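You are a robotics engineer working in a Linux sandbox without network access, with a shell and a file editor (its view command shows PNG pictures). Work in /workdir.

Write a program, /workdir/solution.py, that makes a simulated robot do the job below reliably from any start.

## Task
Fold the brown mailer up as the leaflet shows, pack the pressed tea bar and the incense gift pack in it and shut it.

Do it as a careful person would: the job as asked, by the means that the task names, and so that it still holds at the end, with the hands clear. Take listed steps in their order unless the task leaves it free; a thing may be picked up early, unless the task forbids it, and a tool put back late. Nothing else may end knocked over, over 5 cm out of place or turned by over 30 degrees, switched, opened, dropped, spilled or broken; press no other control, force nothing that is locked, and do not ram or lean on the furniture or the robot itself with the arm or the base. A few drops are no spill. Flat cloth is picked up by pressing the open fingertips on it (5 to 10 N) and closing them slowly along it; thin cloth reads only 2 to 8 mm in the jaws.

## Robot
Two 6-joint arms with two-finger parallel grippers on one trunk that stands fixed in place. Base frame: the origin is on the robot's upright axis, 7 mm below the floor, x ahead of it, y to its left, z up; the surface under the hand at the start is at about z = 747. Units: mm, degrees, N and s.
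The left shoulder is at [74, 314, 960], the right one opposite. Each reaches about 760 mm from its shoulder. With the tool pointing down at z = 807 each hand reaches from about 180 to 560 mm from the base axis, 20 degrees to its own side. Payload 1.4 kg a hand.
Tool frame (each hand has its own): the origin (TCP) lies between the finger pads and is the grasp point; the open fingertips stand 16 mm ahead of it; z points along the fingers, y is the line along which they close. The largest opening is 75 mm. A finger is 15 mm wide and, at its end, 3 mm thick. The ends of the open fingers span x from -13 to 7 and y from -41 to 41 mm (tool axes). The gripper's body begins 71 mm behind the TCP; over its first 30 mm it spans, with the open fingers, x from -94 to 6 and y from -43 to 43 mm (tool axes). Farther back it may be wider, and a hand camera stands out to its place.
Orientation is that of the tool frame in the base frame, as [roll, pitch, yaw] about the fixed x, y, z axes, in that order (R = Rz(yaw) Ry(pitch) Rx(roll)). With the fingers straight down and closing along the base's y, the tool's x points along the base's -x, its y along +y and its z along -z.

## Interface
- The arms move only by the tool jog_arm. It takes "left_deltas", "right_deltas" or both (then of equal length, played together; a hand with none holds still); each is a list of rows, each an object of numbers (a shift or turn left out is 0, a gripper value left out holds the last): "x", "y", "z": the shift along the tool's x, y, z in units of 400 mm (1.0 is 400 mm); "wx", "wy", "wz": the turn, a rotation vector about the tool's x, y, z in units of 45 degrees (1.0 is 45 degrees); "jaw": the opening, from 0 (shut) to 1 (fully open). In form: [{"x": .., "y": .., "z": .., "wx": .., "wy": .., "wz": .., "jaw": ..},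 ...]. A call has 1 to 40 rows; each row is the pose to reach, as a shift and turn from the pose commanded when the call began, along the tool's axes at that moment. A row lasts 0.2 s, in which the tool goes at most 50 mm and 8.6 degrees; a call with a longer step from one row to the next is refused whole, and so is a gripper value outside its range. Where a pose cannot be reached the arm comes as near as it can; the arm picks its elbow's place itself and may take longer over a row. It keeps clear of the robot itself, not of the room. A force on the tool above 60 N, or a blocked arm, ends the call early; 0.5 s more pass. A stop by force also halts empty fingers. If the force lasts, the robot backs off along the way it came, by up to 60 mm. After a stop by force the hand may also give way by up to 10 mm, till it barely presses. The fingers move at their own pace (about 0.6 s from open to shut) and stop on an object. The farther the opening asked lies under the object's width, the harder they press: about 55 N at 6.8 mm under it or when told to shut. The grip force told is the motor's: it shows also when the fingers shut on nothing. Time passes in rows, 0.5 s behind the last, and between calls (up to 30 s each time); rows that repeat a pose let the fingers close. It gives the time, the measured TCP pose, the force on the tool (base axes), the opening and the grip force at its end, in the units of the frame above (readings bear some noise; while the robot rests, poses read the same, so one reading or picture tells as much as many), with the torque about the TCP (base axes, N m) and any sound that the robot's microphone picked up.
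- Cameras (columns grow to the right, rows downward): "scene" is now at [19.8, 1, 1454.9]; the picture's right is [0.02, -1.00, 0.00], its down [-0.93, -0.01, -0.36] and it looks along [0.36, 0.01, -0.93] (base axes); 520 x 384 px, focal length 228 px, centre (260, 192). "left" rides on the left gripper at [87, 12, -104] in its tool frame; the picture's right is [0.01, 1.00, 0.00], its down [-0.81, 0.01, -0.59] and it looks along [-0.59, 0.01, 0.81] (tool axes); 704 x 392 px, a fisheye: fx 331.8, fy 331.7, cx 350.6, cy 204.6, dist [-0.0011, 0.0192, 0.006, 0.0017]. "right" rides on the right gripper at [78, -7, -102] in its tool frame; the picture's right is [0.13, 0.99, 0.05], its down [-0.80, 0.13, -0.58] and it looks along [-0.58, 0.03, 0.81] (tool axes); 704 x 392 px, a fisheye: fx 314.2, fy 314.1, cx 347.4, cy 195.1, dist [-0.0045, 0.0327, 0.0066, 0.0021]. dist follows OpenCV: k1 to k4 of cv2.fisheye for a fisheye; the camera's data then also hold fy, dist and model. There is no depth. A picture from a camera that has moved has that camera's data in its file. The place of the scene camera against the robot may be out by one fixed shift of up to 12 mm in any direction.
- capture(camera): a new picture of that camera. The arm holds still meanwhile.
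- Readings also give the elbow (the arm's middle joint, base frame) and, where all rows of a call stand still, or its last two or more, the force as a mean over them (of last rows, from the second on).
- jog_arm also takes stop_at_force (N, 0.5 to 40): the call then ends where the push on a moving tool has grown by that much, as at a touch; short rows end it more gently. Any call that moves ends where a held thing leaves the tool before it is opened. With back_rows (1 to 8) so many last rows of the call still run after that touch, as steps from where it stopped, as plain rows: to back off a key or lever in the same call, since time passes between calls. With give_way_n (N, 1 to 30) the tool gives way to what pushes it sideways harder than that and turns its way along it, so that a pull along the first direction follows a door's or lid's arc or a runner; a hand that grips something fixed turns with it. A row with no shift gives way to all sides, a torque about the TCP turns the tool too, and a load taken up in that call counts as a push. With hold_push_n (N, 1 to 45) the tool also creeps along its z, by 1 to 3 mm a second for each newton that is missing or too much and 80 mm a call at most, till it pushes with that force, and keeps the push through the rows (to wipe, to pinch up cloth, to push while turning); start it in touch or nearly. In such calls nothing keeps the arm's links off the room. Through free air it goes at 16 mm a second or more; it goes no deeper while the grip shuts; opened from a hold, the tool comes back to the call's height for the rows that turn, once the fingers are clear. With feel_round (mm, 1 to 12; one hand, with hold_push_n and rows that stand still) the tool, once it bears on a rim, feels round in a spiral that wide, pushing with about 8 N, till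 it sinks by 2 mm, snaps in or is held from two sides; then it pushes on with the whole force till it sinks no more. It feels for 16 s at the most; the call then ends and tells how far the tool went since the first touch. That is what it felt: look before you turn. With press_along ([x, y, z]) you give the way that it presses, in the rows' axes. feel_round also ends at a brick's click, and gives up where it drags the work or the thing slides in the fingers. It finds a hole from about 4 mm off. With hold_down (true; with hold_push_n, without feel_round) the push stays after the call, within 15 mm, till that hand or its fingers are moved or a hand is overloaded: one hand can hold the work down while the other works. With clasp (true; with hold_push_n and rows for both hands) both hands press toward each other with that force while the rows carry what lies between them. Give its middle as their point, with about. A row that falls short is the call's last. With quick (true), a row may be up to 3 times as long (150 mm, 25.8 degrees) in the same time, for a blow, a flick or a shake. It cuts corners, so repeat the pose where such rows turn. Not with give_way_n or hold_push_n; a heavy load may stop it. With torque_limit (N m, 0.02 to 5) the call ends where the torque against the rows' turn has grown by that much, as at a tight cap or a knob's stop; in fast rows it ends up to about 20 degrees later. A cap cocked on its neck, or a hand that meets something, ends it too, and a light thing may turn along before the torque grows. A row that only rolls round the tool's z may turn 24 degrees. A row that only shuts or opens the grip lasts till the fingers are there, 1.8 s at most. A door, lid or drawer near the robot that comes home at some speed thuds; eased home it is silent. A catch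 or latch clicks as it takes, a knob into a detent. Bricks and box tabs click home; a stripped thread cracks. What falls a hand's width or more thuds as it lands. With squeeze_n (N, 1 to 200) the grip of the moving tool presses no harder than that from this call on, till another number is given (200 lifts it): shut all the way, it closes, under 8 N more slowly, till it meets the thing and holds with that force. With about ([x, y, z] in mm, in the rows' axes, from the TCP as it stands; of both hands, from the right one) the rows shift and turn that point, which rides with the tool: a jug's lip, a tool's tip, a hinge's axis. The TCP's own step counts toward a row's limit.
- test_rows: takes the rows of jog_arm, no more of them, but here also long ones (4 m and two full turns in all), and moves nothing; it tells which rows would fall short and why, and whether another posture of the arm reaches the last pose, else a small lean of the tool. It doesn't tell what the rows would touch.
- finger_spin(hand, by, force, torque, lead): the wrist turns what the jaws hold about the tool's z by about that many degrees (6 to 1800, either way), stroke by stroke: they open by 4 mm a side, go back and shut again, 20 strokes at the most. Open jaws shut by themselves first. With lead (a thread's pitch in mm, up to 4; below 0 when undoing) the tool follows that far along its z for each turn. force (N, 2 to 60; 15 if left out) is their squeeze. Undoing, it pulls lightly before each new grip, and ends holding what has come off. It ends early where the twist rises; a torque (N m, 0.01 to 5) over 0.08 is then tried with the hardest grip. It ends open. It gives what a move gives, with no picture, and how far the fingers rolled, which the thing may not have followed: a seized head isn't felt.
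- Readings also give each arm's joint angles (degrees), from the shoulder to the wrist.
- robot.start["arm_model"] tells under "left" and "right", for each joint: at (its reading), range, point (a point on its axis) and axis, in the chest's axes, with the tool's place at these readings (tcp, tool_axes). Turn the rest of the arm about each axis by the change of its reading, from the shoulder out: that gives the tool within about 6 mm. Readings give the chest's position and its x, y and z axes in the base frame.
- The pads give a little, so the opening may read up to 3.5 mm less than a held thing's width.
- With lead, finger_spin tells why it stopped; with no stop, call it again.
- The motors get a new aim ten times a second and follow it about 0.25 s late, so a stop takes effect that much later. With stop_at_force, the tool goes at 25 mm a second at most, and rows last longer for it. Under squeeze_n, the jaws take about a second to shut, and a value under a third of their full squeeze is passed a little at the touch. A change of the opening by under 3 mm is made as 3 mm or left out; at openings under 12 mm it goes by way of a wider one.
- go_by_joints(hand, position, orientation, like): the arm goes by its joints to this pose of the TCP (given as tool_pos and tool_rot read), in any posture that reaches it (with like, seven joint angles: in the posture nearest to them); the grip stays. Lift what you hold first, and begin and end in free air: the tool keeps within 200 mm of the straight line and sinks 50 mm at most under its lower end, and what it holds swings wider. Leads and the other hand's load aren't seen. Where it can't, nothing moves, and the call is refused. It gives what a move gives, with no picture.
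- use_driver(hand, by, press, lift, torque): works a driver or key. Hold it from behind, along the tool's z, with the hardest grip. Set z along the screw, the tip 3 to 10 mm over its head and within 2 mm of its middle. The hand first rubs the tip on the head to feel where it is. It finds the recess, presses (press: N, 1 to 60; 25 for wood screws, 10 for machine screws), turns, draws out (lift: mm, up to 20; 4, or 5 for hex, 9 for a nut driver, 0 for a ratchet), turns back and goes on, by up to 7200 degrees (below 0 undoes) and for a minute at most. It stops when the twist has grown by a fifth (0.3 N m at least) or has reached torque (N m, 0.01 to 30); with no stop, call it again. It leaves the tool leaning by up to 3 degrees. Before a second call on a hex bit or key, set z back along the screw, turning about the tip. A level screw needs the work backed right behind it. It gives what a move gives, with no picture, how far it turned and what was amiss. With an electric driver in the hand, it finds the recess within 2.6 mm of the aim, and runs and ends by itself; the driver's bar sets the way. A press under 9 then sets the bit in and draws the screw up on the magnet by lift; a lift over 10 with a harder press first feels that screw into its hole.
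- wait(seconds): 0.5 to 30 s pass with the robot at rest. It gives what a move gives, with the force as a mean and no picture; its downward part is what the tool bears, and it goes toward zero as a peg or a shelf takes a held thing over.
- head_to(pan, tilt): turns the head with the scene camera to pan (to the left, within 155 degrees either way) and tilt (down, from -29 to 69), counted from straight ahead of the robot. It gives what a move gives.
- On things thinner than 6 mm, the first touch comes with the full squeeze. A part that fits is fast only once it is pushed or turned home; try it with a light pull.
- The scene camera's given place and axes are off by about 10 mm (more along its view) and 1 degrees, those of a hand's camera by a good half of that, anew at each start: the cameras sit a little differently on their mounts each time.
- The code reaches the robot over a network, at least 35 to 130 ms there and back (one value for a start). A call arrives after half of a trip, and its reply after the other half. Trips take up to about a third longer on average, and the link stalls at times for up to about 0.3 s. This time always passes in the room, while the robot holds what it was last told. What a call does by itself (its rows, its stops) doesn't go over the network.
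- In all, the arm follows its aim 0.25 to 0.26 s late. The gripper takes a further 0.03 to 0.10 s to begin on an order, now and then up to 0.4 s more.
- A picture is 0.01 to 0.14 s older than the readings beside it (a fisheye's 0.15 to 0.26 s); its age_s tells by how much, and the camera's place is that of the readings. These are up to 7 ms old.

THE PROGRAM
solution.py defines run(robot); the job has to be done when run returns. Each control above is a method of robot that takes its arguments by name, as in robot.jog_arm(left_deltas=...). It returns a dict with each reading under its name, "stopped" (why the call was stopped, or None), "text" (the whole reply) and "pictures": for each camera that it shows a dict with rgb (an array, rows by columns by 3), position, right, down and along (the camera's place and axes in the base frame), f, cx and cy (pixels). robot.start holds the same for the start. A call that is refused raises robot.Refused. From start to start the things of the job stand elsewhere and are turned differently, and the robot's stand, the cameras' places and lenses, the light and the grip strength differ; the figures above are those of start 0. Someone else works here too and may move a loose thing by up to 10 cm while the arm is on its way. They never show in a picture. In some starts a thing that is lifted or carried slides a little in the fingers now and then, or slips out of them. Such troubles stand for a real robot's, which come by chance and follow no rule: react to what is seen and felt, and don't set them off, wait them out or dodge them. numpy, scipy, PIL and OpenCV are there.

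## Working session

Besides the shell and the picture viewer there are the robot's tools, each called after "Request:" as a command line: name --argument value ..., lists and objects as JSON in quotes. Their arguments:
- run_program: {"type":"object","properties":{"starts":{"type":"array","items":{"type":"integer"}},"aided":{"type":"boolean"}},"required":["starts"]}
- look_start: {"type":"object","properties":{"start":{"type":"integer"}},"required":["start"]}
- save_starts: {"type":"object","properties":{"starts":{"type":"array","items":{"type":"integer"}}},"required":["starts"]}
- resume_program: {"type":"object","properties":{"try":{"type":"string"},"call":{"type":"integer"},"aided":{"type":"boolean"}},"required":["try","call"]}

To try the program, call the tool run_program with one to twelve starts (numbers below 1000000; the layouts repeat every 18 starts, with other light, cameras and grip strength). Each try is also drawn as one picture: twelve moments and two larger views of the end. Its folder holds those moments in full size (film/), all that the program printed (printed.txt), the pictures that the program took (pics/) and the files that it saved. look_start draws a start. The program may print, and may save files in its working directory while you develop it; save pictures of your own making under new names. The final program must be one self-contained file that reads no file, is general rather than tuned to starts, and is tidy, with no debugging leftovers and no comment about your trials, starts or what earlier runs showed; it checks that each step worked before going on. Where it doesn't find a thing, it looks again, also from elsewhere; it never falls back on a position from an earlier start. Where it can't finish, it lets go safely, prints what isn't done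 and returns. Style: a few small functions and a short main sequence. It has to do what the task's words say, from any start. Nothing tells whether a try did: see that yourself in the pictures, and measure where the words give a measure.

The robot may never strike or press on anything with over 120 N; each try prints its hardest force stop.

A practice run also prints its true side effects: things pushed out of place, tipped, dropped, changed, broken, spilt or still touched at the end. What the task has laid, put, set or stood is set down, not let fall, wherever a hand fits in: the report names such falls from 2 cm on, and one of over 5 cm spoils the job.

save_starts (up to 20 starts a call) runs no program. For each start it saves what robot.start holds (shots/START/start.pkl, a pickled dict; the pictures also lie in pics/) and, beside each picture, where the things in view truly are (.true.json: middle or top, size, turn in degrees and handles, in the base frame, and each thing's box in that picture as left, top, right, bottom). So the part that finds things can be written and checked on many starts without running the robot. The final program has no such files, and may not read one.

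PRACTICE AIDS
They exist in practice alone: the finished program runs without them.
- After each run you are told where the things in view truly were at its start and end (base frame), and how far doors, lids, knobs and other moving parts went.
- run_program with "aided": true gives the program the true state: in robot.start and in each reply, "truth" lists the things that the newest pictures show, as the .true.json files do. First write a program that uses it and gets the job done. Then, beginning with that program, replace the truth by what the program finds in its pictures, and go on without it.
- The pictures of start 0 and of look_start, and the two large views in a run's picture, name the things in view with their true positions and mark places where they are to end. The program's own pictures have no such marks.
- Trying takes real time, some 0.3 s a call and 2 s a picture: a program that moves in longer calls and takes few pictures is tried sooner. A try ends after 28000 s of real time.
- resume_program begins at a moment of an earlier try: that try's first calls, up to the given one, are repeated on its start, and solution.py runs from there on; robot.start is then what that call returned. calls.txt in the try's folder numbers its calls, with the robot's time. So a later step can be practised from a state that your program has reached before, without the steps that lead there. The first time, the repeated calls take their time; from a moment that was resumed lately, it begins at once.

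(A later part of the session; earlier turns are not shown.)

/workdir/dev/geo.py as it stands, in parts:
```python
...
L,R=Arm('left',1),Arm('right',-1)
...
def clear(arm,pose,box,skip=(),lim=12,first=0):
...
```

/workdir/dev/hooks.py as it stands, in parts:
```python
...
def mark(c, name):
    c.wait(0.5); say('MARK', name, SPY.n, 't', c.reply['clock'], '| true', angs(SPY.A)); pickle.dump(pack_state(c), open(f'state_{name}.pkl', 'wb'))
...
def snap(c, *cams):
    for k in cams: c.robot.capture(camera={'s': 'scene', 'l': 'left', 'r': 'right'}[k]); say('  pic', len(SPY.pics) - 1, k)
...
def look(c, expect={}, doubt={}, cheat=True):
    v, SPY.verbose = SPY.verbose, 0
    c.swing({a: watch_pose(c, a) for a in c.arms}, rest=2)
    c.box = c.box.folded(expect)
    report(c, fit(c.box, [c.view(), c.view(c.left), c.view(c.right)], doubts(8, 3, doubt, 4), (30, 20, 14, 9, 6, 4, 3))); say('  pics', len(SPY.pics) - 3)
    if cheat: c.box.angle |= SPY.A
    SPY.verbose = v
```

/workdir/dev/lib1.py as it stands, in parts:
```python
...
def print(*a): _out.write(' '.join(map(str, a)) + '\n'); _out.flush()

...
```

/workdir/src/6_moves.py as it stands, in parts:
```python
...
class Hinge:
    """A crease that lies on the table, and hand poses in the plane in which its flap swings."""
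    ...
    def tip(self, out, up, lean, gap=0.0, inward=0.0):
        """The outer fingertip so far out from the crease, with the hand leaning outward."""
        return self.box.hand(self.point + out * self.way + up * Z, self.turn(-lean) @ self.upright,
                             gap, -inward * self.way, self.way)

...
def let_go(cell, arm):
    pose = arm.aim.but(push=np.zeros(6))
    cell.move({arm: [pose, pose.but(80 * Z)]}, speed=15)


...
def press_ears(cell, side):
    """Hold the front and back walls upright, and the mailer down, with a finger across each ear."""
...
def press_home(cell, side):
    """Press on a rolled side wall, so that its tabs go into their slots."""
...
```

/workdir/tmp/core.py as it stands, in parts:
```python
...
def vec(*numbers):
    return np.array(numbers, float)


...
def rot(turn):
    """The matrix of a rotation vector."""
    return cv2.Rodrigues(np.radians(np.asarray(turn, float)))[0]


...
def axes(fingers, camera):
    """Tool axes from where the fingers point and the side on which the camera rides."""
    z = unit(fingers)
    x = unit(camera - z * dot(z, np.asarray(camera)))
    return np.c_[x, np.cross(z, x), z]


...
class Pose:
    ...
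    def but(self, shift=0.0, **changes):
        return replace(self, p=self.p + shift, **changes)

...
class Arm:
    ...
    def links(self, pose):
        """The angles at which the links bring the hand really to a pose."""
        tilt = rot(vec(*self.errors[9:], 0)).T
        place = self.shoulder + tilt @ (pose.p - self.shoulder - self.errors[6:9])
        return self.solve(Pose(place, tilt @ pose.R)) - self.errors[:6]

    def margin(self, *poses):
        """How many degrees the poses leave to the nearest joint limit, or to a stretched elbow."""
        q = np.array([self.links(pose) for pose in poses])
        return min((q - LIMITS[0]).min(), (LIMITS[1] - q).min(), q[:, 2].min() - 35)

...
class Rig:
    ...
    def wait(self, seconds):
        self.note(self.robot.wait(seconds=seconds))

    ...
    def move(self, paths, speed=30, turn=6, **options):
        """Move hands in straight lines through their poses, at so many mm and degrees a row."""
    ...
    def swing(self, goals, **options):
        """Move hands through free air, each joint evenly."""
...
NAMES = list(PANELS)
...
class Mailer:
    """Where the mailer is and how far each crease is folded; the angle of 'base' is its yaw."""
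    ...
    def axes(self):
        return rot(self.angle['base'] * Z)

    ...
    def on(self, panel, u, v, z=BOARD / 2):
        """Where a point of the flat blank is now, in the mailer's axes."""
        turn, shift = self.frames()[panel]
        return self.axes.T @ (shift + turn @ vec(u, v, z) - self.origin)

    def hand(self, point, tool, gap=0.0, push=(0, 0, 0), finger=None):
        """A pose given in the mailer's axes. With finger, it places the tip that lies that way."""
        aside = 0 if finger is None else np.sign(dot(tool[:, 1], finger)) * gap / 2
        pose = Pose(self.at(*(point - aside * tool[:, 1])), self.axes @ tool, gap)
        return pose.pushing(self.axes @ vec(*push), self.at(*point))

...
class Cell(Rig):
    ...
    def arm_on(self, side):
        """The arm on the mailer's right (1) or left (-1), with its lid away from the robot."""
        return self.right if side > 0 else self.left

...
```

```bash
cd /workdir && cat src/6_moves.py dev/hooks.py dev/geo.py
```

```text
# ---------------------------------------------------------------- handling card

class Hinge:
    """A crease that lies on the table, and hand poses in the plane in which its flap swings."""

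    def __init__(self, box, panel, along=0.0, camera=None, forward=0.0):
        _, crease, way, outline = PANELS[panel]
        self.box, self.way = box, vec(*way, 0)
        self.spindle = np.cross(self.way, Z)
        self.point = vec(*crease, BOARD / 2) + along * abs(self.spindle)
        self.length = ((vec(*outline) - crease) @ way).max()
        camera = self.spindle * np.sign(self.spindle @ box.near) if camera is None else camera
        self.upright = rot(forward * np.cross(Z, camera)) @ axes(-Z, camera)

    def turn(self, angle):
        return rot(angle * self.spindle)

    def tip(self, out, up, lean, gap=0.0, inward=0.0):
        """The outer fingertip so far out from the crease, with the hand leaning outward."""
        return self.box.hand(self.point + out * self.way + up * Z, self.turn(-lean) @ self.upright,
                             gap, -inward * self.way, self.way)

    def behind(self, angle, radius, force=0.0, lean=48.0):
        """Shut fingertips pushing on the flap's outer face."""
        turn = self.turn(angle)
        return self.box.hand(self.point + turn @ (radius * self.way - BOARD * Z),
                             self.turn(-lean) @ self.upright, push=force * turn @ Z)

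    def spanning(self, tilt=0.0, gap=75.0, back=5.0, up=0.0, press=0.0, edge=(0, 0)):
        """One fingertip pressing behind the crease, the other pushing the edge in and up."""
        point = self.point - back * self.way + (BOARD / 2 + up) * Z
        pose = self.box.hand(point, self.turn(tilt - 3.5) @ self.upright, gap, -press * Z, -self.way)
        turn = self.box.axes @ self.turn(tilt)
        return pose.pushing(turn @ (edge[1] * Z - edge[0] * self.way), self.box.at(*point) + gap * turn @ self.way)


def pry(cell, arm, hinge, tilt=30, strokes=1):
    """Bend a flat flap up a little: span it, nip it lightly by its edge and tilt the hand."""
    span, wide = hinge.spanning, hinge.length
    cell.swing({arm: span(back=67 - wide, up=75)})
    cell.move({arm: [span(back=67 - wide, up=up) for up in (15, -1)]}, speed=10)
    for _ in range(strokes):
        cell.move({arm: [span(back=67 - wide, press=26, edge=(0, -4)),
                         span(gap=wide + 7, back=6, press=28, edge=(4, -4))]}, speed=2)
        cell.grip(arm, 0, NIP)
        for stage in ((7, 32, (5, 1)), (15, 32, (5, 2)), (tilt, 32, (0, 3))), ((tilt / 2, 28, (0, 0)),):
            if arm.read.gap > wide - 12:
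                cell.move({arm: [span(angle, wide + 6, press=press, edge=edge).but(gap=0)
                                 for angle, press, edge in stage]}, turn=4, rest=15)
        cell.grip(arm, arm.read.gap + 5)
        cell.move({arm: [arm.aim.but(push=np.zeros(6)), span(back=67 - wide, up=5)]}, speed=6)
    cell.move({arm: span(back=67 - wide, up=75)})


def leaning(box, way, lean, forward=0.0):
    """Tool axes with the camera toward the robot and the hand leaning one way and forward."""
    return rot(lean * np.cross(Z, way)) @ rot(forward * np.cross(Z, box.near)) @ axes(-Z, box.near)


def hold(cell, arm, point, way, lean, forward=0.0):
    """Press the card to the table with shut fingertips, the hand leaning out of the way."""
    box = cell.box
    tool = leaning(box, way, lean, forward)
    cell.swing({arm: box.hand(point + 80 * Z, tool)})
    cell.move({arm: [box.hand(point + 12 * Z, tool), box.hand(point - Z, tool)]}, speed=12)
    cell.move({arm: box.hand(point, tool, push=-22 * Z)})


def let_go(cell, arm):
    pose = arm.aim.but(push=np.zeros(6))
    cell.move({arm: [pose, pose.but(80 * Z)]}, speed=15)


def carry(cell, middle, yaw):
    """Slide the mailer by its front wall to another place and turn, with new grasps as needed."""
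    def grasp(box, along, side, gap=0, up=2):
        slant = 0.42 * gap * cosd(box.angle['front'])
        return box.hand(vec(along, -55 - slant, 18 + up), axes(-Z, side * X), gap)

    def reach(arm, along, side):
        for count, box in enumerate(stages):
            over_lid = box.angle['back'] > 20 and unit(arm.shoulder - box.origin) @ box.axes[:, 1] > -0.2
            if over_lid or room(cell, arm, grasp(box, along, side, 60)) < 4:
                return count - abs(along) / 100
        return len(stages) - abs(along) / 100

    for _ in range(6):
        box = cell.box
        start, turn = box.at(*MIDDLE)[:2], wrap(yaw - box.angle['base'])
        if abs(turn) < 4 and norm(start - middle) < 12:
            return
        stages = [box.placed(place, yaw - turn) for place in np.linspace(start, middle, 4)]
        stages += [box.placed(middle, angle) for angle in np.linspace(yaw - turn, yaw, 2 + int(abs(turn) / 8))]
        arm, *where = max(itertools.product(cell.arms, (-70, -25, 25, 70), (1, -1)), key=lambda o: reach(*o))
        stages = stages[:math.ceil(reach(arm, *where))]
        if len(stages) < 2:
            break
        cell.park(cell.other(arm))
        cell.swing({arm: grasp(box, *where, 70, 65)})
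        cell.move({arm: [grasp(box, *where, 70, 0), grasp(box, *where, 0, 0)]}, speed=8, rest=3)
        if arm.read.gap > 1:
            cell.move({arm: [grasp(stage, *where) for stage in stages]}, speed=12, turn=4)
            box = cell.box = stages[-1]
        cell.move({arm: [grasp(box, *where, *end) for end in ((0, 0), (60, 0), (60, 65))]}, speed=10)
        look(cell)
    raise Trouble('the mailer cannot be brought to the work place')


def room(cell, arm, *poses):
    """How much the poses leave to the joints' limits, the table and the robot's cross beam."""
    corners = np.vstack([part for pose in poses for part in hand_parts(pose)[2:]])
    return min(arm.margin(*poses), corners[:, 2].min() - cell.box.origin[2] - 8, corners[:, 0].min() - 168)


def raise_front(cell):
    box = cell.box
    options = [(arm, Hinge(box, 'front', along, side * X))
               for arm, along, side in itertools.product(cell.arms, (-30, 30, -65, 65), (1, -1))]
    arm, hinge = max(options, key=lambda o: min(room(cell, o[0], o[1].spanning(gap=40), o[1].spanning(32)), 15))
    say('pry', arm.name, hinge.point, hinge.upright[:, 0])  #DEV
    pry(cell, arm, hinge, 30 + np.clip(arm.margin(hinge.spanning(32)), -6, 4), 2)

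    def holding(arm):
        aside = -arm.side * box.axes[1]
        return (aside * 60).clip(-vec(45, 10, 0), vec(45, 20, 0)) + BOARD * Z, aside, 45

    def worth(arm, hinge):
        apart = (hinge.point - holding(arm)[0]) @ box.axes[1] * arm.side
        return min(room(cell, arm, hinge.tip(60, 0, 5, 75), hinge.tip(-25, 34, 8, 35)), 8) + min(apart, 70) / 3
    arm, hinge = max(options, key=lambda option: worth(*option))
    say('push', arm.name, hinge.point, hinge.upright[:, 0])  #DEV
    cell.park(cell.other(arm))
    cell.swing({arm: hinge.tip(66, 75, 4, 75)})
    hold(cell, cell.other(arm), *holding(arm))
    cell.move({arm: hinge.tip(66, 1, 4, 75)}, speed=10)
    cell.move({arm: [hinge.tip(*stage) for stage in
                     ((56, 1, 8, 70, 4), (50, 15, 8, 45, 5), (32, 28, 8, 35, 4), (3, 38, 8, 35, 5), (-14, 36, 8, 35, 6))]},
              speed=5)
    cell.wait(SETTLE)
    cell.move({arm: [hinge.tip(40, 35, 8, 60), hinge.tip(40, 90, 8, 60)]}, speed=10)
    let_go(cell, cell.other(arm))


def sideways_arm(cell, way):
    """The arm on the side to which one of the mailer's directions points."""
    return cell.left if cell.box.axes[1] @ way > 0 else cell.right


def overfold_front(cell):
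    """Fold the front wall far past upright, so that it springs back to standing."""
    hinge = Hinge(cell.box, 'front', 25 * cell.box.near[0])
    arm = sideways_arm(cell, hinge.way)
    hold(cell, cell.other(arm), vec(hinge.point[0], 30, BOARD), Y, 50)
    cell.swing({arm: hinge.tip(75, 70, 55)})
    cell.move({arm: [hinge.tip(70, 28, 55), hinge.behind(50, 42, 0, 55)]}, speed=12)
    cell.move({arm: [hinge.behind(angle, 46, angle / 20, 55) for angle in (90, 105, 120, 138)]}, speed=8)
    cell.insist(arm)
    cell.wait(SETTLE)
    cell.move({arm: [hinge.behind(110, 46, 3, 55), hinge.behind(80, 46, 0, 55), hinge.tip(90, 80, 55)]}, speed=10)
    let_go(cell, cell.other(arm))


def raise_back(cell):
    """Lift the lid by its tuck flap and push the back wall up after it."""
    box = cell.box
    hinge = Hinge(box, 'back', 25 * box.near[0])
    arm = sideways_arm(cell, hinge.way)
    pry(cell, arm, Hinge(box, 'tuck', 25 * box.near[0]), 28)
    hold(cell, cell.other(arm), vec(hinge.point[0], -8, BOARD), -Y, 28)
    cell.swing({arm: hinge.tip(228, 70, 48)})
    cell.move({arm: [hinge.tip(224, 2, 48), hinge.tip(205, 2, 48)]}, speed=8)
    cell.move({arm: [hinge.behind(*stage) for stage in (
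        (15, 202, 0, 52), (30, 195, 1, 70), (40, 150, 1, 72), (50, 110, 2, 72), (70, 52, 3, 66),
        (90, 46, 4, 66), (116, 46, 6, 66))]}, speed=12)
    cell.wait(SETTLE)
    cell.move({arm: [hinge.behind(90, 46, 3, 66), hinge.behind(50, 50, 0, 68)]}, speed=12)
    let_go(cell, cell.other(arm))


def overfold_back(cell):
    """Press the back wall far over, against a hand on the front wall."""
    front, back = (Hinge(cell.box, wall, 25 * cell.box.near[0]) for wall in ('front', 'back'))
    arm = sideways_arm(cell, back.way)
    cell.move({cell.other(arm): [front.tip(40, 85, 50), front.tip(40, 50, 60)]})

    def press(*stages):
        cell.move({arm: [back.behind(angle, radius, force, 66) for angle, radius, _, force in stages],
                   cell.other(arm): [front.behind(angle, radius + 10, force, 64) for _, radius, angle, force in stages]},
                  speed=6)
    for stage in ((60, 42, 80, 0), (78, 37, 100, 2.5), (90, 34, 114, 4.5), (105, 33, 130, 7), (120, 32, 138, 9), (140, 32, 140, 11)):
        press(stage)
    cell.wait(SETTLE)
    snap(cell, 's')  #DEV
    press((110, 31, 110, 4), (80, 30, 80, 0), (45, 45, 45, 0))


def fold_ear(cell, name, side):
    box, arm, ear = cell.box, cell.arm_on(side), (name, side)
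    end = 1 if name == 'back ear' else -1

    def behind(angle, height, radius=38, off=0):
        folded = box.folded({ear: angle})
        tool = leaning(box, side * X, 45, (30 if end > 0 else 12) * np.clip(angle / 100, 0, 1))
        point, inner = (folded.on(ear, side * (95 + radius), end * (54 + height), z) for z in (0, 1))
        reach = abs((inner - point) @ tool) @ (6, 2.5, 0) + off
        return box.hand(point - reach * (inner - point), tool, push=(inner - point) * angle / 60 * (off == 0))
    rest = box.angle[ear]
    cell.swing({arm: behind(rest, 58, 85, 22)})
    cell.move({arm: behind(rest, 26, off=22)}, speed=12)
    for stage in ((30, 26), (60, 26), (90, 22), (115, 16), (135, 10)):
        cell.move({arm: behind(*stage)}, speed=8)
    cell.wait(SETTLE)
    cell.move({arm: [behind(110, 8), behind(80, 7, off=3), behind(90, 35, 45, 70)]}, speed=10)


def across(box, side, v, z, gap, press=0.0):
    """The fingers' long edges lying level across one side of the mailer."""
    tool = axes(vec(-side * sind(47), 0, -cosd(47)), Z)
    return box.hand(vec(side * 76, v, z + 3), tool, gap, -press * Z)


def press_ears(cell, side):
    """Hold the front and back walls upright, and the mailer down, with a finger across each ear."""
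    box, arm = cell.box, cell.arm_on(side)

    def on_ears(share, up=0.0, press=0.0):
        folded = box.folded({wall: box.angle[wall] + share * (90 - box.angle[wall]) for wall in ('front', 'back')})
        front, back = (folded.on((ear, side), side * 133, v) for ear, v in (('front ear', -102.4), ('back ear', 102.4)))
        middle = (front[1] + back[1]) / 2 + 2 + press / 3
        return across(box, side, middle, max(front[2], back[2]) + up, back[1] - front[1] - 3, press)
    cell.swing({arm: on_ears(0, 40).but(box.axes @ X * side * 90)})
    cell.move({arm: [on_ears(0, 30), on_ears(0, 8)]}, speed=15)
    cell.move({arm: [on_ears(*stage) for stage in ((0, 0, 3), (0.5, 0, 8), (1.1, 0, 14))]}, speed=3)


def press_home(cell, side):
    """Press on a rolled side wall, so that its tabs go into their slots."""
    box, arm = cell.box, cell.arm_on(side)
    cell.swing({arm: across(box, side, -8, 110, 40).but(box.axes @ X * side * 90)})
    cell.move({arm: [across(box, side, -8, z, 40) for z in (95, 72)]}, speed=15)
    for press in (3, 10, 18, 26):
        cell.move({arm: across(box, side, -8, 63, 40, press)}, speed=3)


def roll_side(cell, side):
    box, arm = cell.box, cell.arm_on(side)
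    hinge = Hinge(box, ('outer', side), -10, forward=15)

    def astride(inner, outer):
        """One fingertip on either side of the wall, each at its (u, z)."""
        out, down = np.subtract(outer, inner) * (1, -1)
        return box.hand(vec(side * inner[0], -8, inner[1]), leaning(box, side * X, atan2d(down, out), 30),
                        math.hypot(out, down), finger=-side * X)
    cell.move({arm: hinge.tip(138, 50, 48)})
    cell.move({arm: [hinge.tip(134, 3, 48), hinge.tip(111, 3, 48)]}, speed=8)
    cell.move({arm: [hinge.behind(*stage) for stage in
                     ((15, 108, 0, 52), (35, 102, 1, 60), (55, 95, 1, 60), (80, 95, 2, 48))]}, speed=12)
    for stage in (((88, 100), (112, 75)), ((66, 88), (114, 45)), ((56, 68), (102, 40)), ((56, 46), (101, 32)),
                  ((62, 28), (101, 24)), ((72, 19), (101, 19))):
        cell.move({arm: astride(*stage)}, speed=6)
    cell.move({arm: astride((76, 12), (101, 12))}, speed=6)
    cell.grip(arm, 15)
    cell.grip(arm, 0, 20)
    snap(cell, 's')  #DEV
    cell.wait(5)
    cell.grip(arm, 13)
    snap(cell, arm.name[0])  #DEV
    cell.grip(arm, 40)
    cell.move({arm: astride((75, 110), (115, 110))}, speed=10)


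NIP = 14.0  # the light squeeze that lifts a flap by its edge
SETTLE = 15.0  # seconds in which a crease that is held takes its set
# ---------------------------------------------------------------- DEV HOOKS
import pickle, base64, zlib, traceback, time, builtins, sys, types
np.set_printoptions(precision=1, suppress=True, linewidth=200)
_out = open('out.txt', 'w')
def say(*a): _out.write(' '.join('%.1f' % x if isinstance(x, float) else str(x) for x in a) + '\n'); _out.flush()
TN = {'front wall': 'front', 'back wall': 'back', 'lid': 'lid', 'tuck flap': 'tuck'}
for _s, _k in (('left', -1), ('right', 1)):
    for _a, _b in (('front ear', 'front ear'), ('back ear', 'back ear'), ('outer wall', 'outer'), ('wall top', 'top'), ('inner wall', 'inner'), ('lid wing', 'wing')): TN[_s + ' ' + _a] = (_b, _k)
def sn(n): return {'front': 'F', 'back': 'B', 'lid': 'Lid', 'tuck': 'Tk', 'base': 'yaw'}[n] if isinstance(n, str) else 'LR'[n[1] > 0] + ''.join(w[0] for w in n[0].split())
def angs(a): return ' '.join('%s=%.0f' % (sn(n), a[n]) for n in NAMES if n in a and abs(a[n]) > 1.5)
class Spy:
    def __init__(s, robot):
        s.r = robot; s.n = 0; s.start = robot.start; s.Refused = robot.Refused; s.T = {}; s.A = {}; s.pics = []; s.c = None; s.verbose = 0; s.shown = {}; s.take(robot.start)
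    def take(s, r):
        new = {}
        for t in r.get('truth', []):
            s.T[t['name']] = t
            if 'now' in t: new[TN[t['name'][13:]]] = t['now']
        m = s.T.get('brown mailer')
        for wall, end in (('front', -1), ('back', 1)):
            for t in r.get('truth', []):
                if wall not in new and t['name'].endswith(wall + ' ear') and m and m['tilt'] < 1:
                    ax = np.array(t['axis']) @ rot(m['yaw'] * Z); ax = ax * (1 if ax[2] > 0 else -1)
                    if ax[2] > .2: new[wall] = atan2d(ax[2], end * ax[1])
        s.A |= new
        m = s.T.get('brown mailer')
        if m: new['M'] = (int(m['centre'][0]), int(m['centre'][1]), int(m['centre'][2]), int(m['yaw']), m['tilt'])
        ch = {k: v for k, v in new.items() if (v != s.shown.get(k) if k == 'M' else abs(v - s.shown.get(k, 0)) > .7)}
        if s.verbose: s.shown |= ch
        return ' '.join('M%s' % (v,) if k == 'M' else '%s=%.0f' % (sn(k), v) for k, v in ch.items())
    def __getattr__(s, name):
        def call(**kw):
            r = getattr(s.r, name)(**kw); s.n += 1; tr = s.take(r)
            if name == 'capture': s.pics.append((s.n, kw['camera'], r['pictures'][kw['camera']]))
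            ex = [l for l in r['text'].split('\n') if not l.startswith(('left_', 'right_', 'left joints', 'right joints', 'chest', 'head', 'clock', 'stops so'))] if name != 'capture' else []
            if ex or s.verbose and (name != 'capture' or tr):
                o = []
                if s.c and s.c.box and name == 'jog_arm':
                    s.c.note(r); b = s.c.box
                    for a in s.c.arms:
                        if a.name + '_deltas' in kw: o.append('%s%s F%s g%.1f/%.0f' % (a.name[0], (a.pose.p - b.origin) @ b.axes, (np.array(r[a.name + '_force']) @ b.axes).round().astype(int), a.read.gap, r[a.name+'_gripper_force']))
                say(s.n, *o, '|', tr, *ex)
            return r
        return call
FITS = []
_fit = fit
def fit(mailer, views, doubt, *a):
    before = (mailer.origin.copy(), dict(mailer.angle)); vs = [(v.lens, v.eye, v.axes, v.pivot, v.doubt, np.packbits(v.hidden), v.raw) for v in views]
    r = _fit(mailer, views, doubt, *a)
    FITS.append(dict(n=SPY.n, before=before, after=(mailer.origin.copy(), dict(mailer.angle)), views=vs, poses=[(v.eye, v.axes) for v in views], doubt=doubt, args=a, truth=dict(SPY.A), T=SPY.T.get('brown mailer'), result=r))
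    return r
_vi = View.__init__
def _init(s, p): _vi(s, p); s.raw = p['rgb']
View.__init__ = _init
def pack_state(c):
    P = lambda p: None if p is None else (p.p, p.R, p.gap, p.push)
    d = {k: v for k, v in c.__dict__.items() if k not in ('robot', 'left', 'right', 'arms', 'reply', 'box', 'surveys')}
    return dict(d=d, box=c.box and (c.box.origin, c.box.angle), surveys=[(p, [(a.name, q, w, P(s)) for a, q, w, s in S]) for p, S in c.surveys], A=SPY.A, T=SPY.T,
                arms=[(a.errors, a.way, a.mount, P(a.aim), P(a.command), a.adrift) for a in c.arms], n=SPY.n)
def mark(c, name):
    c.wait(0.5); say('MARK', name, SPY.n, 't', c.reply['clock'], '| true', angs(SPY.A)); pickle.dump(pack_state(c), open(f'state_{name}.pkl', 'wb'))
def restore(c):
    s = pickle.loads(zlib.decompress(base64.b64decode(STATE))); c.__dict__ |= s['d']; SPY.n += s['n']; SPY.A = s['A'] | SPY.A; SPY.T = s['T'] | SPY.T
    c.box = Mailer(s['box'][0], 0); c.box.angle = s['box'][1]
    c.surveys = [(p, [(getattr(c, a), q, w, Pose(*x)) for a, q, w, x in S]) for p, S in s['surveys']]
    for a, (e, w, m, aim, cmd, ad) in zip(c.arms, s['arms']): a.errors, a.way, a.mount, a.aim, a.command, a.adrift = e, w, m, Pose(*aim), Pose(*cmd), ad
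def snap(c, *cams):
    for k in cams: c.robot.capture(camera={'s': 'scene', 'l': 'left', 'r': 'right'}[k]); say('  pic', len(SPY.pics) - 1, k)
def run(robot):
    global SPY
    SPY = Spy(robot); c = SPY.c = Cell(SPY)
    try:
        if STATE: restore(c)
        trial(c)
    except Exception: say(traceback.format_exc())
    finally:
        say('END', SPY.n, '| true', angs(SPY.A)); pickle.dump((SPY.pics, FITS), open('log.pkl', 'wb'))
def watch_pose(c, arm):
    return Pose(vec(340, 270 * arm.side, c.box.origin[2] + 150), rot(-15 * arm.side * X) @ axes(-Z, vec(-.3, arm.side, 0)))
def report(c, r=None):
    m = SPY.T['brown mailer']; b = c.box
    say('  fit', r and r[0], 'origin', b.origin, 'err', b.origin[:2] - m['centre'][:2], '%.1f' % wrap(b.angle['base'] - m['yaw']), '|', angs(b.angle), '| true', angs(SPY.A))
def look(c, expect={}, doubt={}, cheat=True):
    v, SPY.verbose = SPY.verbose, 0
    c.swing({a: watch_pose(c, a) for a in c.arms}, rest=2)
    c.box = c.box.folded(expect)
    report(c, fit(c.box, [c.view(), c.view(c.left), c.view(c.right)], doubts(8, 3, doubt, 4), (30, 20, 14, 9, 6, 4, 3))); say('  pics', len(SPY.pics) - 3)
    if cheat: c.box.angle |= SPY.A
    SPY.verbose = v
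import sys,json,glob,pickle
sys.path.insert(0,'/workdir/tmp')
from core import *
np.set_printoptions(precision=1,suppress=True,linewidth=200)
L,R=Arm('left',1),Arm('right',-1)
def truth(k):
    T={}
    for f in glob.glob(f'/workdir/shots/{k}/pics/*.true.json'):
        for t in json.load(open(f))['things']: T[t['name']]=t
    return T
def cloud(pose):
    out=[]
    for part in hand_parts(pose):
        for s in np.linspace(0,.5,6): out.append((part[:,None]*s+part[None]*(1-s)).reshape(-1,3))
    return np.vstack(out)
def beam_clear(pose):
    P=cloud(pose); d=np.maximum(np.maximum(vec(0,-420,830)-P,P-vec(170,420,890)),0); return norm(d).min()
def apart(a,b):
    from scipy.spatial import cKDTree
    return cKDTree(cloud(a)).query(cloud(b))[0].min()
from scipy.spatial import ConvexHull
_g=np.mgrid[-230:231:4,-115:275:4].reshape(2,-1).T
_n=PANEL_MAP[2*_g[:,1]+600,2*_g[:,0]+600]
CARD=np.r_[np.c_[_g,np.full(len(_g),1.5)][_n<255],RIM]; CARD_N=np.r_[_n[_n<255],RIM_PANEL]
PN=['f+','f-','body','neck','cam','upper','fore','wrist','motor']
def card_points(box):
    T,S=map(np.array,zip(*box.frames().values())); return S[CARD_N]+np.einsum('nij,nj->ni',T[CARD_N],CARD)
def clear(arm,pose,box,skip=(),lim=12,first=0):
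    P=card_points(box); out={}
    for n,part in list(zip(PN,hand_parts(pose)+arm_parts(arm,pose)))[first:]:
        E=ConvexHull(part).equations; d=(P@E[:,:3].T+E[:,3]).max(1)-1.5
        for k in np.unique(CARD_N[d<lim]):
            if NAMES[k] not in skip: out[n,NAMES[k]]=round(d[CARD_N==k].min())
        if n not in('f+','f-') and part[:,2].min()-box.origin[2]<lim: out[n,'table']=round(part[:,2].min()-box.origin[2])
    return ' '.join('%s/%s:%d'%(a,b if isinstance(b,str) else b[0]+'LR'[b[1]>0],v) for (a,b),v in out.items())
```

```bash
cd /workdir && for f in dev/t8.py dev/t9.py dev/t10.py dev/t11.py tmp/r1.py m.py; do echo "### $f"; cat $f; done; ls runs; ls tmp; ls shots
```

```text
### dev/t8.py
def do_side(c,side):
    arm=c.arm_on(side)
    SPY.verbose=0
    pry(c,arm,Hinge(c.box,('inner',side),-22,forward=10),30)
    hold(c,c.other(arm),vec(-35*side,-28,3),-side*X,20,12)
    SPY.verbose=1
    fold_ear(c,'back ear',side); fold_ear(c,'front ear',side); snap(c,arm.name[0])
    mark(c,'ears%d'%side)
    roll_side(c,side); snap(c,arm.name[0])
    let_go(c,c.other(arm))
    look(c,{(n,side):88 for n in ('front ear','back ear','outer','top','inner')},{})
    mark(c,'side%d'%side)
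def trial(c):
    overfold_front(c); raise_back(c); mark(c,'half')
    SPY.verbose=1
    overfold_back(c); assert SPY.A['back']>72
    SPY.verbose=0
    look(c,{'front':82,'back':82,'tuck':10},{'front':8,'back':8})
    mark(c,'back')
    carry(c,vec(442,0),-90)
    mark(c,'away')
    assert SPY.A['back']>72
    do_side(c,1)
### dev/t9.py
def ears(c,side):
    arm=c.arm_on(side)
    pry(c,arm,Hinge(c.box,('inner',side),-22,forward=10),30)
    hold(c,c.other(arm),vec(-35*side,-28,3),-side*X,20,16)
    fold_ear(c,'back ear',side); fold_ear(c,'front ear',side)
def trial(c):
    let_go(c,c.left); c.move({c.left:c.left.aim.but(150*Y+30*Z)})
    c.move({c.right:c.right.aim.but(60*Z)})
    ears(c,-1)
    mark(c,'ears')
    SPY.verbose=1
    let_go(c,c.right); c.move({c.right:c.right.aim.but(-150*Y+30*Z)})
    press_ears(c,-1); snap(c,'l','r')
    roll_side(c,1); snap(c,'r')
    let_go(c,c.left)
    look(c,{(n,1):88 for n in ('front ear','back ear','outer','top','inner')},{})
    mark(c,'side1')
### dev/t10.py
def trial(c):
    let_go(c,c.right); c.move({c.right:c.right.aim.but(-150*Y+30*Z),c.left:c.left.aim.but(70*Z)})
    look(c,SPY.A)
    c.swing({c.right:Hinge(c.box,('outer',1),-20,forward=12).tip(138,90,48)})
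    SPY.verbose=1
    press_ears(c,-1); snap(c,'l','r')
    roll_side(c,1); snap(c,'r')
    let_go(c,c.left)
    look(c,{(n,1):88 for n in ('front ear','back ear','outer','top','inner')},{})
    mark(c,'side1')
### dev/t11.py
def trial(c):
    SPY.verbose=1
    c.box.angle['back']=78
    press_ears(c,-1); c.wait(2)
    press_home(c,1); snap(c,'l','r'); c.wait(10)
    let_go(c,c.left); c.move({c.left:c.left.aim.but(100*Y)})
    pry(c,c.left,Hinge(c.box,('inner',-1),-30,forward=12),24)
    assert SPY.A['inner',-1]>5
    roll_side(c,-1); snap(c,'l')
    press_home(c,-1)
    let_go(c,c.left);let_go(c,c.right)
    look(c,{(n,-1):88 for n in ('front ear','back ear','outer','top','inner')},{})
    mark(c,'tray')
### tmp/r1.py
import sys; sys.path.insert(0,'dev')
from geo import *
import core,types
core.say=print
class Dry(Cell):
    def __init__(s,box):
        s.left,s.right=s.arms=(L,R); s.box=box; s.log=[]
        for a in s.arms: a.aim=a.read=s.rest_pose(a)
    def play(s,tracks,**k):
        for row in zip(*tracks.values()):
            P={a:a.aim for a in s.arms}
            for a,(q,aim) in zip(tracks,row): a.aim=aim; P[a]=a.nominal(q).but(gap=aim.gap)
            s.log.append((min(a.margin(a.aim) for a in s.arms),min(beam_clear(P[a]) for a in tracks),apart(*P.values()) if norm(P[L].p-P[R].p)<330 else 200))
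    def wait(s,t): pass
if __name__=='__main__':
  for k in range(18):
    m=truth(k).get('brown mailer')
    c=Dry(Mailer(vec(*m['centre'])-1.5*Z,m['yaw'])); print(k,end=' '); raise_front(c); print('    ',np.min(c.log,0))
### m.py
import sys,glob,pickle,cv2,numpy as np,os
# montage of logged pictures: m.py [run] [indices] [cols] [scale]
if os.path.exists('tmp/a.png'): os.remove('tmp/a.png')
d=sorted(glob.glob('runs/*'),key=os.path.getmtime)[-1] if sys.argv[1]=='-' else glob.glob('runs/%s*'%sys.argv[1])[0]
L=pickle.load(open(d+'/log.pkl','rb'))[0]
idx=eval(sys.argv[2]) if len(sys.argv)>2 and sys.argv[2]!='-' else range(len(L))
cols=int(sys.argv[3]) if len(sys.argv)>3 else 2
sc=float(sys.argv[4]) if len(sys.argv)>4 else 1
ims=[]
for i in idx:
    if i>=len(L): continue
    n,c,p=L[i];a=p['rgb'][:,:,::-1]
    a=cv2.resize(a[90:247,119:401],(704,392),interpolation=cv2.INTER_CUBIC) if c=='scene' else a[::-1,::-1].copy()
    a=cv2.resize(a,None,fx=sc,fy=sc,interpolation=cv2.INTER_AREA if sc<1 else cv2.INTER_CUBIC)
    cv2.putText(a,f'{i} {c} #{n}',(5,20),0,.6,(0,255,255),2);ims.append(a)
while len(ims)%cols: ims.append(ims[0]*0)
cv2.imwrite('tmp/a.png',np.vstack([np.hstack(ims[i:i+cols]) for i in range(0,len(ims),cols)]))
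print(d,len(L))
003_start0
004_start0
005_start0
005_start17
006_start17
007_start17
008_start17
009_start17
010_start17
011_start17
012_start17
013_start17
014_start17
014_start35
015_start10
015_start4
015_start7
016_start17
017_start17
018_start17
019_start17
020_start17
021_start17
022_start17
023_start17
024_start17
025_start17
026_start17
027_start17
028_start17
029_start17
030_start17
031_start17
032_start17
033_start17
034_start17
035_start17
036_start17
037_start17
038_start17
039_start17
a.png
all0.png
all1.png
all15.pkl
avg.npy
b.png
cams.pkl
core.py
heads.pkl
id.py
k.py
log.pkl
mounts.pkl
out.txt
r1.py
v1.py
v10.py
v2.py
v3.py
v4.py
v5.py
v6.py
v7.py
v8.py
v9.py
w1.py
w2.py
w3.py
0
1
10
11
12
13
14
15
16
17
2
3
4
5
6
7
8
9
```

```bash
cd /workdir && ./o 60; ls runs/039_start17; ls runs/039_start17/film; python3 - <<'E'
import json,glob
f=glob.glob('/workdir/shots/17/pics/*scene*.true.json')[0]
d=json.load(open(f))
for k,v in d.items():
    if k!='things': print(k,v)
for t in d['things']:
    if 'now' not in t: print(t)
print([t for t in d['things'] if 'now' in t][:3])
E
```

```text
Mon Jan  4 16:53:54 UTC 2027
/workdir/runs/039_start17
267 l[-166.5    6.6   99.3] F[ 0 -2  1] g42.7/0 | Lbe=87 Lfe=90 B=84 F=87 Tk=12 Rt=77 M(411, 6, 735, -90, 0)
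268 l[-76.1   2.7  65.3] F[-1 -1  2] g42.7/0 | Ri=102
269 l[-79.7   3.6  47.8] F[-2 -2 19] g27.1/0 | B=91 F=90 M(415, 7, 735, -91, 0)
270 | 
271 r[166.5 -11.1 110.7] F[-1 -2  0] g39.6/0 | Ro=90
272 r[ 76.2 -10.2  74.1] F[0 1 1] g39.6/0 | Rfe=90 Rbe=90
273 r[ 77.6 -12.2  64.4] F[ 2 -1  6] g39.6/0 | Rt=81 Lbe=88 Ri=99 heard: click, click
274 r[ 78.  -13.1  63. ] F[ 1 -3 12] g39.6/0 | 
275 r[ 77.3 -14.1  61.8] F[ 0  0 20] g39.6/0 | Rt=92 Ri=89
276 r[ 77.9 -17.   58.5] F[-1 -1 28] g39.6/0 | 
  pic 0 l
  pic 1 r
279 | 
280 l[-73.7   6.2 135.1] F[ 0  1 -2] g27.4/0 | Lbe=87
281 l[-174.8    6.1  131.6] F[ 1 -3  0] g27.4/0 | 
282 l[-195.   -30.7   75.7] F[0 2 0] g74.9/0 | 
283 l[-195.7  -33.     3.6] F[ 0 -2  8] g74.9/0 | 
284 l[-194.9  -42.    -4. ] F[-1  2 27] g67.9/5 | Rt=92 Ri=88
285 l[-193.4  -40.6   -3.2] F[-2  1 27] g65.0/10 | 
286 l[-167.3  -37.9    1.3] F[ 5  0 22] g0.0/11 | Lt=1 B=89
287 l[-167.7  -36.7    2.2] F[ 4  0 23] g5.8/0 | 
288 l[-190.1  -29.     5.7] F[2 1 0] g74.6/0 | Lt=-0 Lid=-1
289 l[-195.5  -30.3   77.3] F[ 0 -1 -2] g74.6/0 | 
Traceback (most recent call last):
  File "solution.py", line 1174, in run
    trial(c)
    ~~~~~^^^
  File "solution.py", line 1198, in trial
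    assert SPY.A['inner',-1]>5
           ^^^^^^^^^^^^^^^^^^^
AssertionError

END 289 | true F=90 B=89 Tk=12 Rfe=90 Rbe=90 Ro=90 Rt=92 Ri=88 Lfe=90 Lbe=87
calls.txt
film
film.png
log.pkl
out.txt
pics
printed.txt
solution.py
00_597s.png
01_597s.png
02_629s.png
03_629s.png
04_629s.png
05_665s.png
06_665s.png
07_703s.png
08_703s.png
09_703s.png
10_733s.png
11_733s.png
time_s 0.0
{'name': 'brown mailer', 'centre': [395.0, 37.0, 735.0], 'size': [196.0, 108.0, 3.0], 'yaw': -88.0, 'tilt': 0, 'foot_top_z': [733.0, 736.0], 'box': [222, 205, 276, 233]}
{'name': 'pressed tea bar', 'centre': [402.0, 321.0, 743.0], 'size': [87.0, 44.0, 18.0], 'yaw': -76.0, 'tilt': 0, 'foot_top_z': [733.0, 752.0], 'box': [161, 207, 186, 224]}
{'name': 'brown mailer inside', 'top': [399.0, 37.0, 736.0], 'size': [152.0, 81.0], 'yaw': -88.0}
{'name': 'incense gift pack', 'centre': [464.0, -356.0, 742.0], 'size': [112.0, 35.0, 18.0], 'yaw': -45.0, 'tilt': 0, 'foot_top_z': [733.0, 751.0], 'box': [337, 190, 362, 214]}
[{'name': 'brown mailer right inner wall', 'centre': [402.0, -156.0, 735.0], 'handles': [[403.0, -177.0, 735.0]], 'moves': 'turns', 'axis': [-1.0, -0.04, 0.0], 'pivot': [401.0, -127.0, 735.0], 'now': 0.0, 'shut_open': [90.0, 0.0], 'box': [291, 205, 310, 230]}, {'name': 'brown mailer left outer wall', 'centre': [391.0, 165.0, 735.0], 'moves': 'turns', 'axis': [1.0, 0.04, 0.0], 'pivot': [392.0, 135.0, 735.0], 'now': -0.0, 'shut_open': [90.0, 0.0], 'box': [205, 206, 224, 234]}, {'name': 'brown mailer right wall top', 'centre': [401.0, -124.0, 735.0], 'moves': 'turns', 'axis': [-1.0, -0.04, 0.0], 'pivot': [401.0, -120.0, 735.0], 'now': 0.0, 'shut_open': [90.0, 0.0], 'box': [289, 205, 294, 230]}]
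```

View /workdir/start0/pics/000_scene.png

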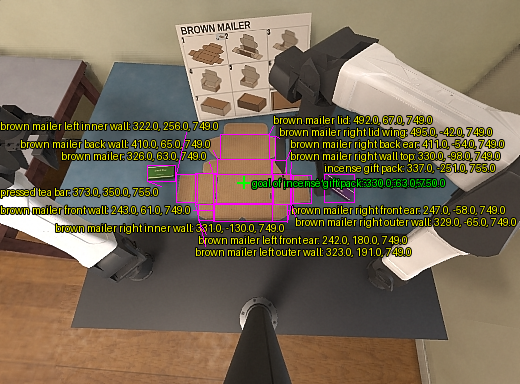

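```bash
cd /workdir
python3 - <<'E'
import re
s=open('/workdir/src/6_moves.py').read()
s=s.replace('''def roll_side(cell, side):
''','''def get_under(cell, side):
    """Tip the tray by its front wall, and put the other hand's fingertips under the side that rises."""
    box, arm, helper = cell.box, cell.arm_on(side), cell.arm_on(-side)
    hinge = Hinge(box, ('outer', side), -10, forward=15)

    def grasp(gap, up=0.0, tip=0.0):
        turn, pivot = rot(-side * tip * Y), vec(-98 * side, 0, 0)
        point = box.on('front', -35 * side, -84) + up * Z
        return box.hand(pivot + turn @ (point - pivot), turn @ rot(15 * X) @ axes(-Z, -side * X), gap)
    cell.swing({helper: grasp(50, 60), arm: hinge.tip(138, 50, 48)})
    cell.move({helper: [grasp(50), grasp(0)], arm: hinge.tip(136, 3, 48)}, speed=10, rest=3)
    cell.move({helper: grasp(0, 5, 5)}, turn=2)
    snap(cell, arm.name[0])  #DEV
    cell.move({arm: hinge.tip(108, 3, 48)}, speed=8)
    cell.move({helper: [grasp(0), grasp(50), grasp(50, 70)]}, speed=10, turn=2)


def roll_side(cell, side):
''')
s=s.replace('''    cell.move({arm: hinge.tip(138, 50, 48)})
    cell.move({arm: [hinge.tip(134, 3, 48), hinge.tip(111, 3, 48)]}, speed=8)
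''','')
s=s.replace("rot(15 * X) @ axes(-Z, -side * X)","rot(5 * X) @ axes(-Z, -side * X)")
open('/workdir/src/6_moves.py','w').write(s)
E
cat > dev/t12.py <<'E'
def trial(c):
    c.box.angle['back']=78
    press_ears(c,-1); c.wait(2)
    press_home(c,1)
    let_go(c,c.left);let_go(c,c.right)
    c.move({c.left:c.left.aim.but(100*Y),c.right:c.right.aim.but(-100*Y)})
    look(c,SPY.A)
    mark(c,'right')
    SPY.verbose=1
    get_under(c,-1); snap(c,'l')
    c.move({c.right:c.right.aim.but(-140*Y+30*Z)})
    press_home(c,1)
    roll_side(c,-1); snap(c,'l')
    c.move({c.left:c.left.aim.but(100*Y)})
    press_home(c,-1)
    let_go(c,c.left);let_go(c,c.right)
    c.move({c.left:c.left.aim.but(100*Y),c.right:c.right.aim.but(-100*Y)})
    look(c,{(n,-1):88 for n in ('front ear','back ear','outer','top','inner')},{})
    mark(c,'tray')
E
./mk t12 038 side1
cat > tmp/g1.py <<'E'
import sys; sys.path.insert(0,'dev')
from geo import *
box=Mailer((410,7,735),-90)
box.angle|={n:90 for n in NAMES if n in('front','back') or (not isinstance(n,str) and n[0]!='wing')}|{'tuck':12}
for side,helper in ((1,L),(-1,R)):
    for gap,up in ((50,60),(50,0)):
        p=box.hand(box.on('front',-35*side,-84)+up*Z,rot(5*X)@axes(-Z,-side*X),gap); print(side,helper.links(p),helper.margin(p),clear(helper,p,box))
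print('pack')
for u,v,fw in ((35,28,15),(20,28,15),(-30,28,15),(-30,-20,-10),(-30,-20,-6),(-30,-15,0),(-15,-20,-10),(30,-20,-10)):
  for lean in (-10,0,8):
    p=box.hand(vec(u,v,11),rot(fw*X)@rot(-lean*Y)@axes(-Z,X),44); print(u,v,fw,lean,'%.0f'%R.margin(p),clear(R,p,box,first=0,lim=6))
E
python3 tmp/g1.py
```

```text
resume 038_start17 265
1 [ 47.2  35.4  90.   51.2  93.7 -43. ] 36.82658215423142 
1 [ 47.2  41.5  94.8  40.3  93.7 -43. ] 47.7267951078929 
-1 [ 48.4  37.6  86.3  52.7  93.7 -41.7] 35.270202847232255 
-1 [ 48.4  43.5  91.2  42.   93.7 -41.7] 46.00600729254124 
pack
35 28 15 -10 59 f+/base:0 f-/back:-2 f-/lid:-4 body/lid:1 motor/tuck:-29
35 28 15 0 48 f+/base:2 f-/back:-2 f-/lid:-3 body/lid:1 motor/tuck:-26
35 28 15 8 37 f+/base:1 f-/back:-4 f-/lid:-5 body/lid:-1 motor/lid:-5 motor/tuck:-19 motor/wingL:0
20 28 15 -10 56 f+/base:1 f-/back:-2 f-/lid:-4 body/lid:1 motor/tuck:-28
20 28 15 0 44 f+/base:2 f-/back:-2 f-/lid:-3 body/lid:1 motor/tuck:-24
20 28 15 8 32 f+/base:1 f-/back:-4 f-/lid:-5 body/lid:-1 body/topL:6 body/innerL:6 body/wingL:0 motor/lid:0 motor/tuck:-8 motor/wingL:4
-30 28 15 -10 42 f+/base:0 f-/back:-2 f-/lid:-4 f-/wingL:0 body/lid:1 body/wingL:3 motor/tuck:-10
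-30 28 15 0 26 f+/base:2 f+/front earL:2 f+/outerL:3 f+/topL:-2 f+/innerL:-2 f-/back:-2 f-/lid:-3 f-/wingL:-3 body/lid:1 body/wingL:1
-30 28 15 8 6 f+/base:1 f+/front earL:-7 f+/outerL:-8 f+/topL:-12 f+/innerL:-12 f-/back:-4 f-/lid:-5 f-/back earL:3 f-/outerL:3 f-/topL:-1 f-/innerL:-1 f-/wingL:-5 body/lid:-1 body/outerL:3 body/topL:4 body/innerL:4 body/wingL:-1
-30 -20 -10 -10 19 f+/front:1 f-/base:2 body/lid:4 body/wingL:3 neck/tuck:-9 wrist/tuck:-4 motor/lid:-4 motor/tuck:-26 motor/wingL:4
-30 -20 -10 0 -16 f+/front:2 f-/base:4 f-/back earL:5 f-/outerL:6 f-/topL:1 f-/innerL:1 body/lid:6 body/wingL:6 neck/tuck:-9 wrist/tuck:-3 motor/lid:2 motor/tuck:-3 motor/wingL:0
-30 -20 -10 8 -77 f+/front:-1 f+/front earL:2 f+/outerL:3 f+/topL:-2 f+/innerL:-2 f-/base:2 f-/back earL:-5 f-/outerL:-5 f-/topL:-9 f-/innerL:-9 body/lid:5 neck/tuck:-7
-30 -20 -6 -10 26 f+/front:-3 f-/base:4 neck/tuck:5 motor/lid:4 motor/tuck:-28
-30 -20 -6 0 4 f+/front:-2 f-/base:5 f-/topL:4 f-/innerL:4 neck/tuck:5 motor/tuck:3
-30 -20 -6 8 -50 f+/front:-4 f+/front earL:2 f+/outerL:2 f+/topL:-2 f+/innerL:-2 f-/base:4 f-/back earL:-2 f-/outerL:-3 f-/topL:-7 f-/innerL:-7 neck/tuck:6
-30 -15 0 -10 34 f+/base:6 f+/front:-4 f-/base:6 motor/tuck:-16
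-30 -15 0 0 16 f+/front:-3
-30 -15 0 8 -15 f+/front:-6 f+/front earL:-1 f+/outerL:1 f+/topL:-4 f+/innerL:-4 f-/back earL:1 f-/outerL:1 f-/topL:-4 f-/innerL:-4
-15 -20 -10 -10 25 f+/front:2 f-/base:2 body/lid:3 body/wingL:3 neck/tuck:-9 wrist/tuck:-4 motor/lid:-4 motor/tuck:-25
-15 -20 -10 0 3 f+/front:2 f-/base:4 body/lid:6 body/wingL:6 neck/tuck:-9 wrist/tuck:-5 motor/lid:-9 motor/tuck:-17 motor/wingL:-5
-15 -20 -10 8 -51 f+/front:-1 f-/base:2 f-/back earL:3 f-/outerL:3 f-/topL:-1 f-/innerL:-1 body/lid:5 neck/tuck:-9
30 -20 -10 -10 35 f+/front:1 f-/base:2 body/lid:3 neck/tuck:-9 wrist/tuck:-4 motor/lid:-5 motor/tuck:-23
30 -20 -10 0 23 f+/front:2 f-/base:4 body/lid:6 neck/tuck:-9 wrist/tuck:-5 motor/lid:-15 motor/tuck:-28 motor/wingL:0
30 -20 -10 8 10 f+/front:-1 f-/base:2 body/lid:5 neck/tuck:-9 wrist/tuck:-6 motor/lid:-28 motor/tuck:-31 motor/wingL:-22
```

Request:
resume_program --try "038_start17" --call 265 --aided true

```text
start 17: the program ran to its end; ended at 758 s after 47 calls; force stops 0; side effects: gift mailer right roll is still touched; picture: runs/040_start17/film.png
truly, at the start (base frame, mm): brown mailer middle [395.0, 37.0, 735.0], turned -88.0 degrees; pressed tea bar middle [402.0, 321.0, 743.0], turned -76.0 degrees; brown mailer inside top [399.0, 37.0, 736.0], turned -88.0 degrees; incense gift pack middle [464.0, -356.0, 742.0], turned -45.0 degrees; brown mailer right inner wall middle [402.0, -156.0, 735.0], turned to 0.0 degrees (shut 90.0, open 0.0); brown mailer left outer wall middle [391.0, 165.0, 735.0], turned to -0.0 degrees (shut 90.0, open 0.0); brown mailer right wall top middle [401.0, -124.0, 735.0], turned to 0.0 degrees (shut 90.0, open 0.0); brown mailer left wall top middle [390.0, 198.0, 735.0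], turned to 0.0 degrees (shut 90.0, open 0.0); brown mailer left front ear middle [309.0, 153.0, 735.0], turned to -0.0 degrees (shut 90.0, open 0.0); brown mailer right outer wall middle [400.0, -91.0, 735.0], turned to -0.0 degrees (shut 90.0, open 0.0); brown mailer left inner wall middle [388.0, 230.0, 735.0], turned to 0.0 degrees (shut 90.0, open 0.0); brown mailer right front ear middle [317.0, -84.0, 735.0], turned to -0.0 degrees (shut 90.0, open 0.0); brown mailer left back ear middle [473.0, 158.0, 735.0], turned to 0.0 degrees (shut 90.0, open 0.0); brown mailer right back ear middle [482.0, -79.0, 735.0], turned to 0.0 degrees (shut 90.0, open 0.0); brown mailer front wall middle [312.0, 34.0, 735.0], turned to 0.0 degrees (shut 90.0, open 0.0); brown mailer back wall middle [479.0, 40.0, 735.0], turned to -0.0 degrees (shut 90.0, open 0.0)
truly, at the end (base frame, mm): brown mailer middle [416.0, -1.0, 735.0], turned -92.0 degrees; pressed tea bar middle [402.0, 321.0, 743.0], turned -76.0 degrees; brown mailer inside top [420.0, -1.0, 736.0], turned -92.0 degrees; incense gift pack middle [464.0, -356.0, 742.0], turned -45.0 degrees; brown mailer left outer wall middle [419.0, 97.0, 765.0], turned to 89.7 degrees (shut 90.0, open 0.0); brown mailer left inner wall middle [419.0, 90.0, 766.0], turned to 101.5 degrees (shut 90.0, open 0.0); brown mailer left front ear middle [388.0, 95.0, 763.0], turned to 89.5 degrees (shut 90.0, open 0.0); brown mailer right wall top middle [413.0, -96.0, 794.0], turned to 93.5 degrees (shut 90.0, open 0.0); brown mailer left wall top middle [419.0, 94.0, 795.0], turned to 77.7 degrees (shut 90.0, open 0.0); brown mailer left back ear middle [449.0, 93.0, 763.0], turned to 89.5 degrees (shut 90.0, open 0.0); brown mailer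 right inner wall middle [413.0, -93.0, 765.0], turned to 86.0 degrees (shut 90.0, open 0.0); brown mailer right outer wall middle [413.0, -100.0, 765.0], turned to 89.6 degrees (shut 90.0, open 0.0); brown mailer right lid wing middle [465.0, -111.0, 847.0], turned to 0.0 degrees (shut 90.0, open 0.0); brown mailer front wall middle [362.0, 0.0, 764.0], turned to 89.2 degrees (shut 90.0, open 0.0); brown mailer left lid wing middle [471.0, 106.0, 847.0], turned to 0.5 degrees (shut 90.0, open 0.0); brown mailer lid middle [468.0, -3.0, 846.0], turned to 0.2 degrees (shut 90.0, open 0.0)
truly, parts that move: brown mailer right inner wall turns from 90 (shut) to 0 (open) degrees: 0 at the start, 0 to 102.2 on the way, 86 at the end; brown mailer left outer wall turns from 90 (shut) to 0 (open) degrees: -0 at the start, -0 to 90.4 on the way, 89.7 at the end; brown mailer right wall top turns from 90 (shut) to 0 (open) degrees: 0 at the start, 0 to 94 on the way, 93.5 at the end; brown mailer left wall top turns from 90 (shut) to 0 (open) degrees: 0 at the start, -0.3 to 98.4 on the way, 77.7 at the end; brown mailer left front ear turns from 90 (shut) to 0 (open) degrees: -0 at the start, -0 to 90.3 on the way, 89.5 at the end; brown mailer right outer wall turns from 90 (shut) to 0 (open) degrees: -0 at the start, -0 to 90.3 on the way, 89.6 at the end; brown mailer left inner wall turns from 90 (shut) to 0 (open) degrees: 0 at the start, 0 to 103 on the way, 101.5 at the end; brown mailer right front ear turns from 90 (shut) to 0 (open) degrees: -0 at the start, -0 to -0 on the way, -0 at the end
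```

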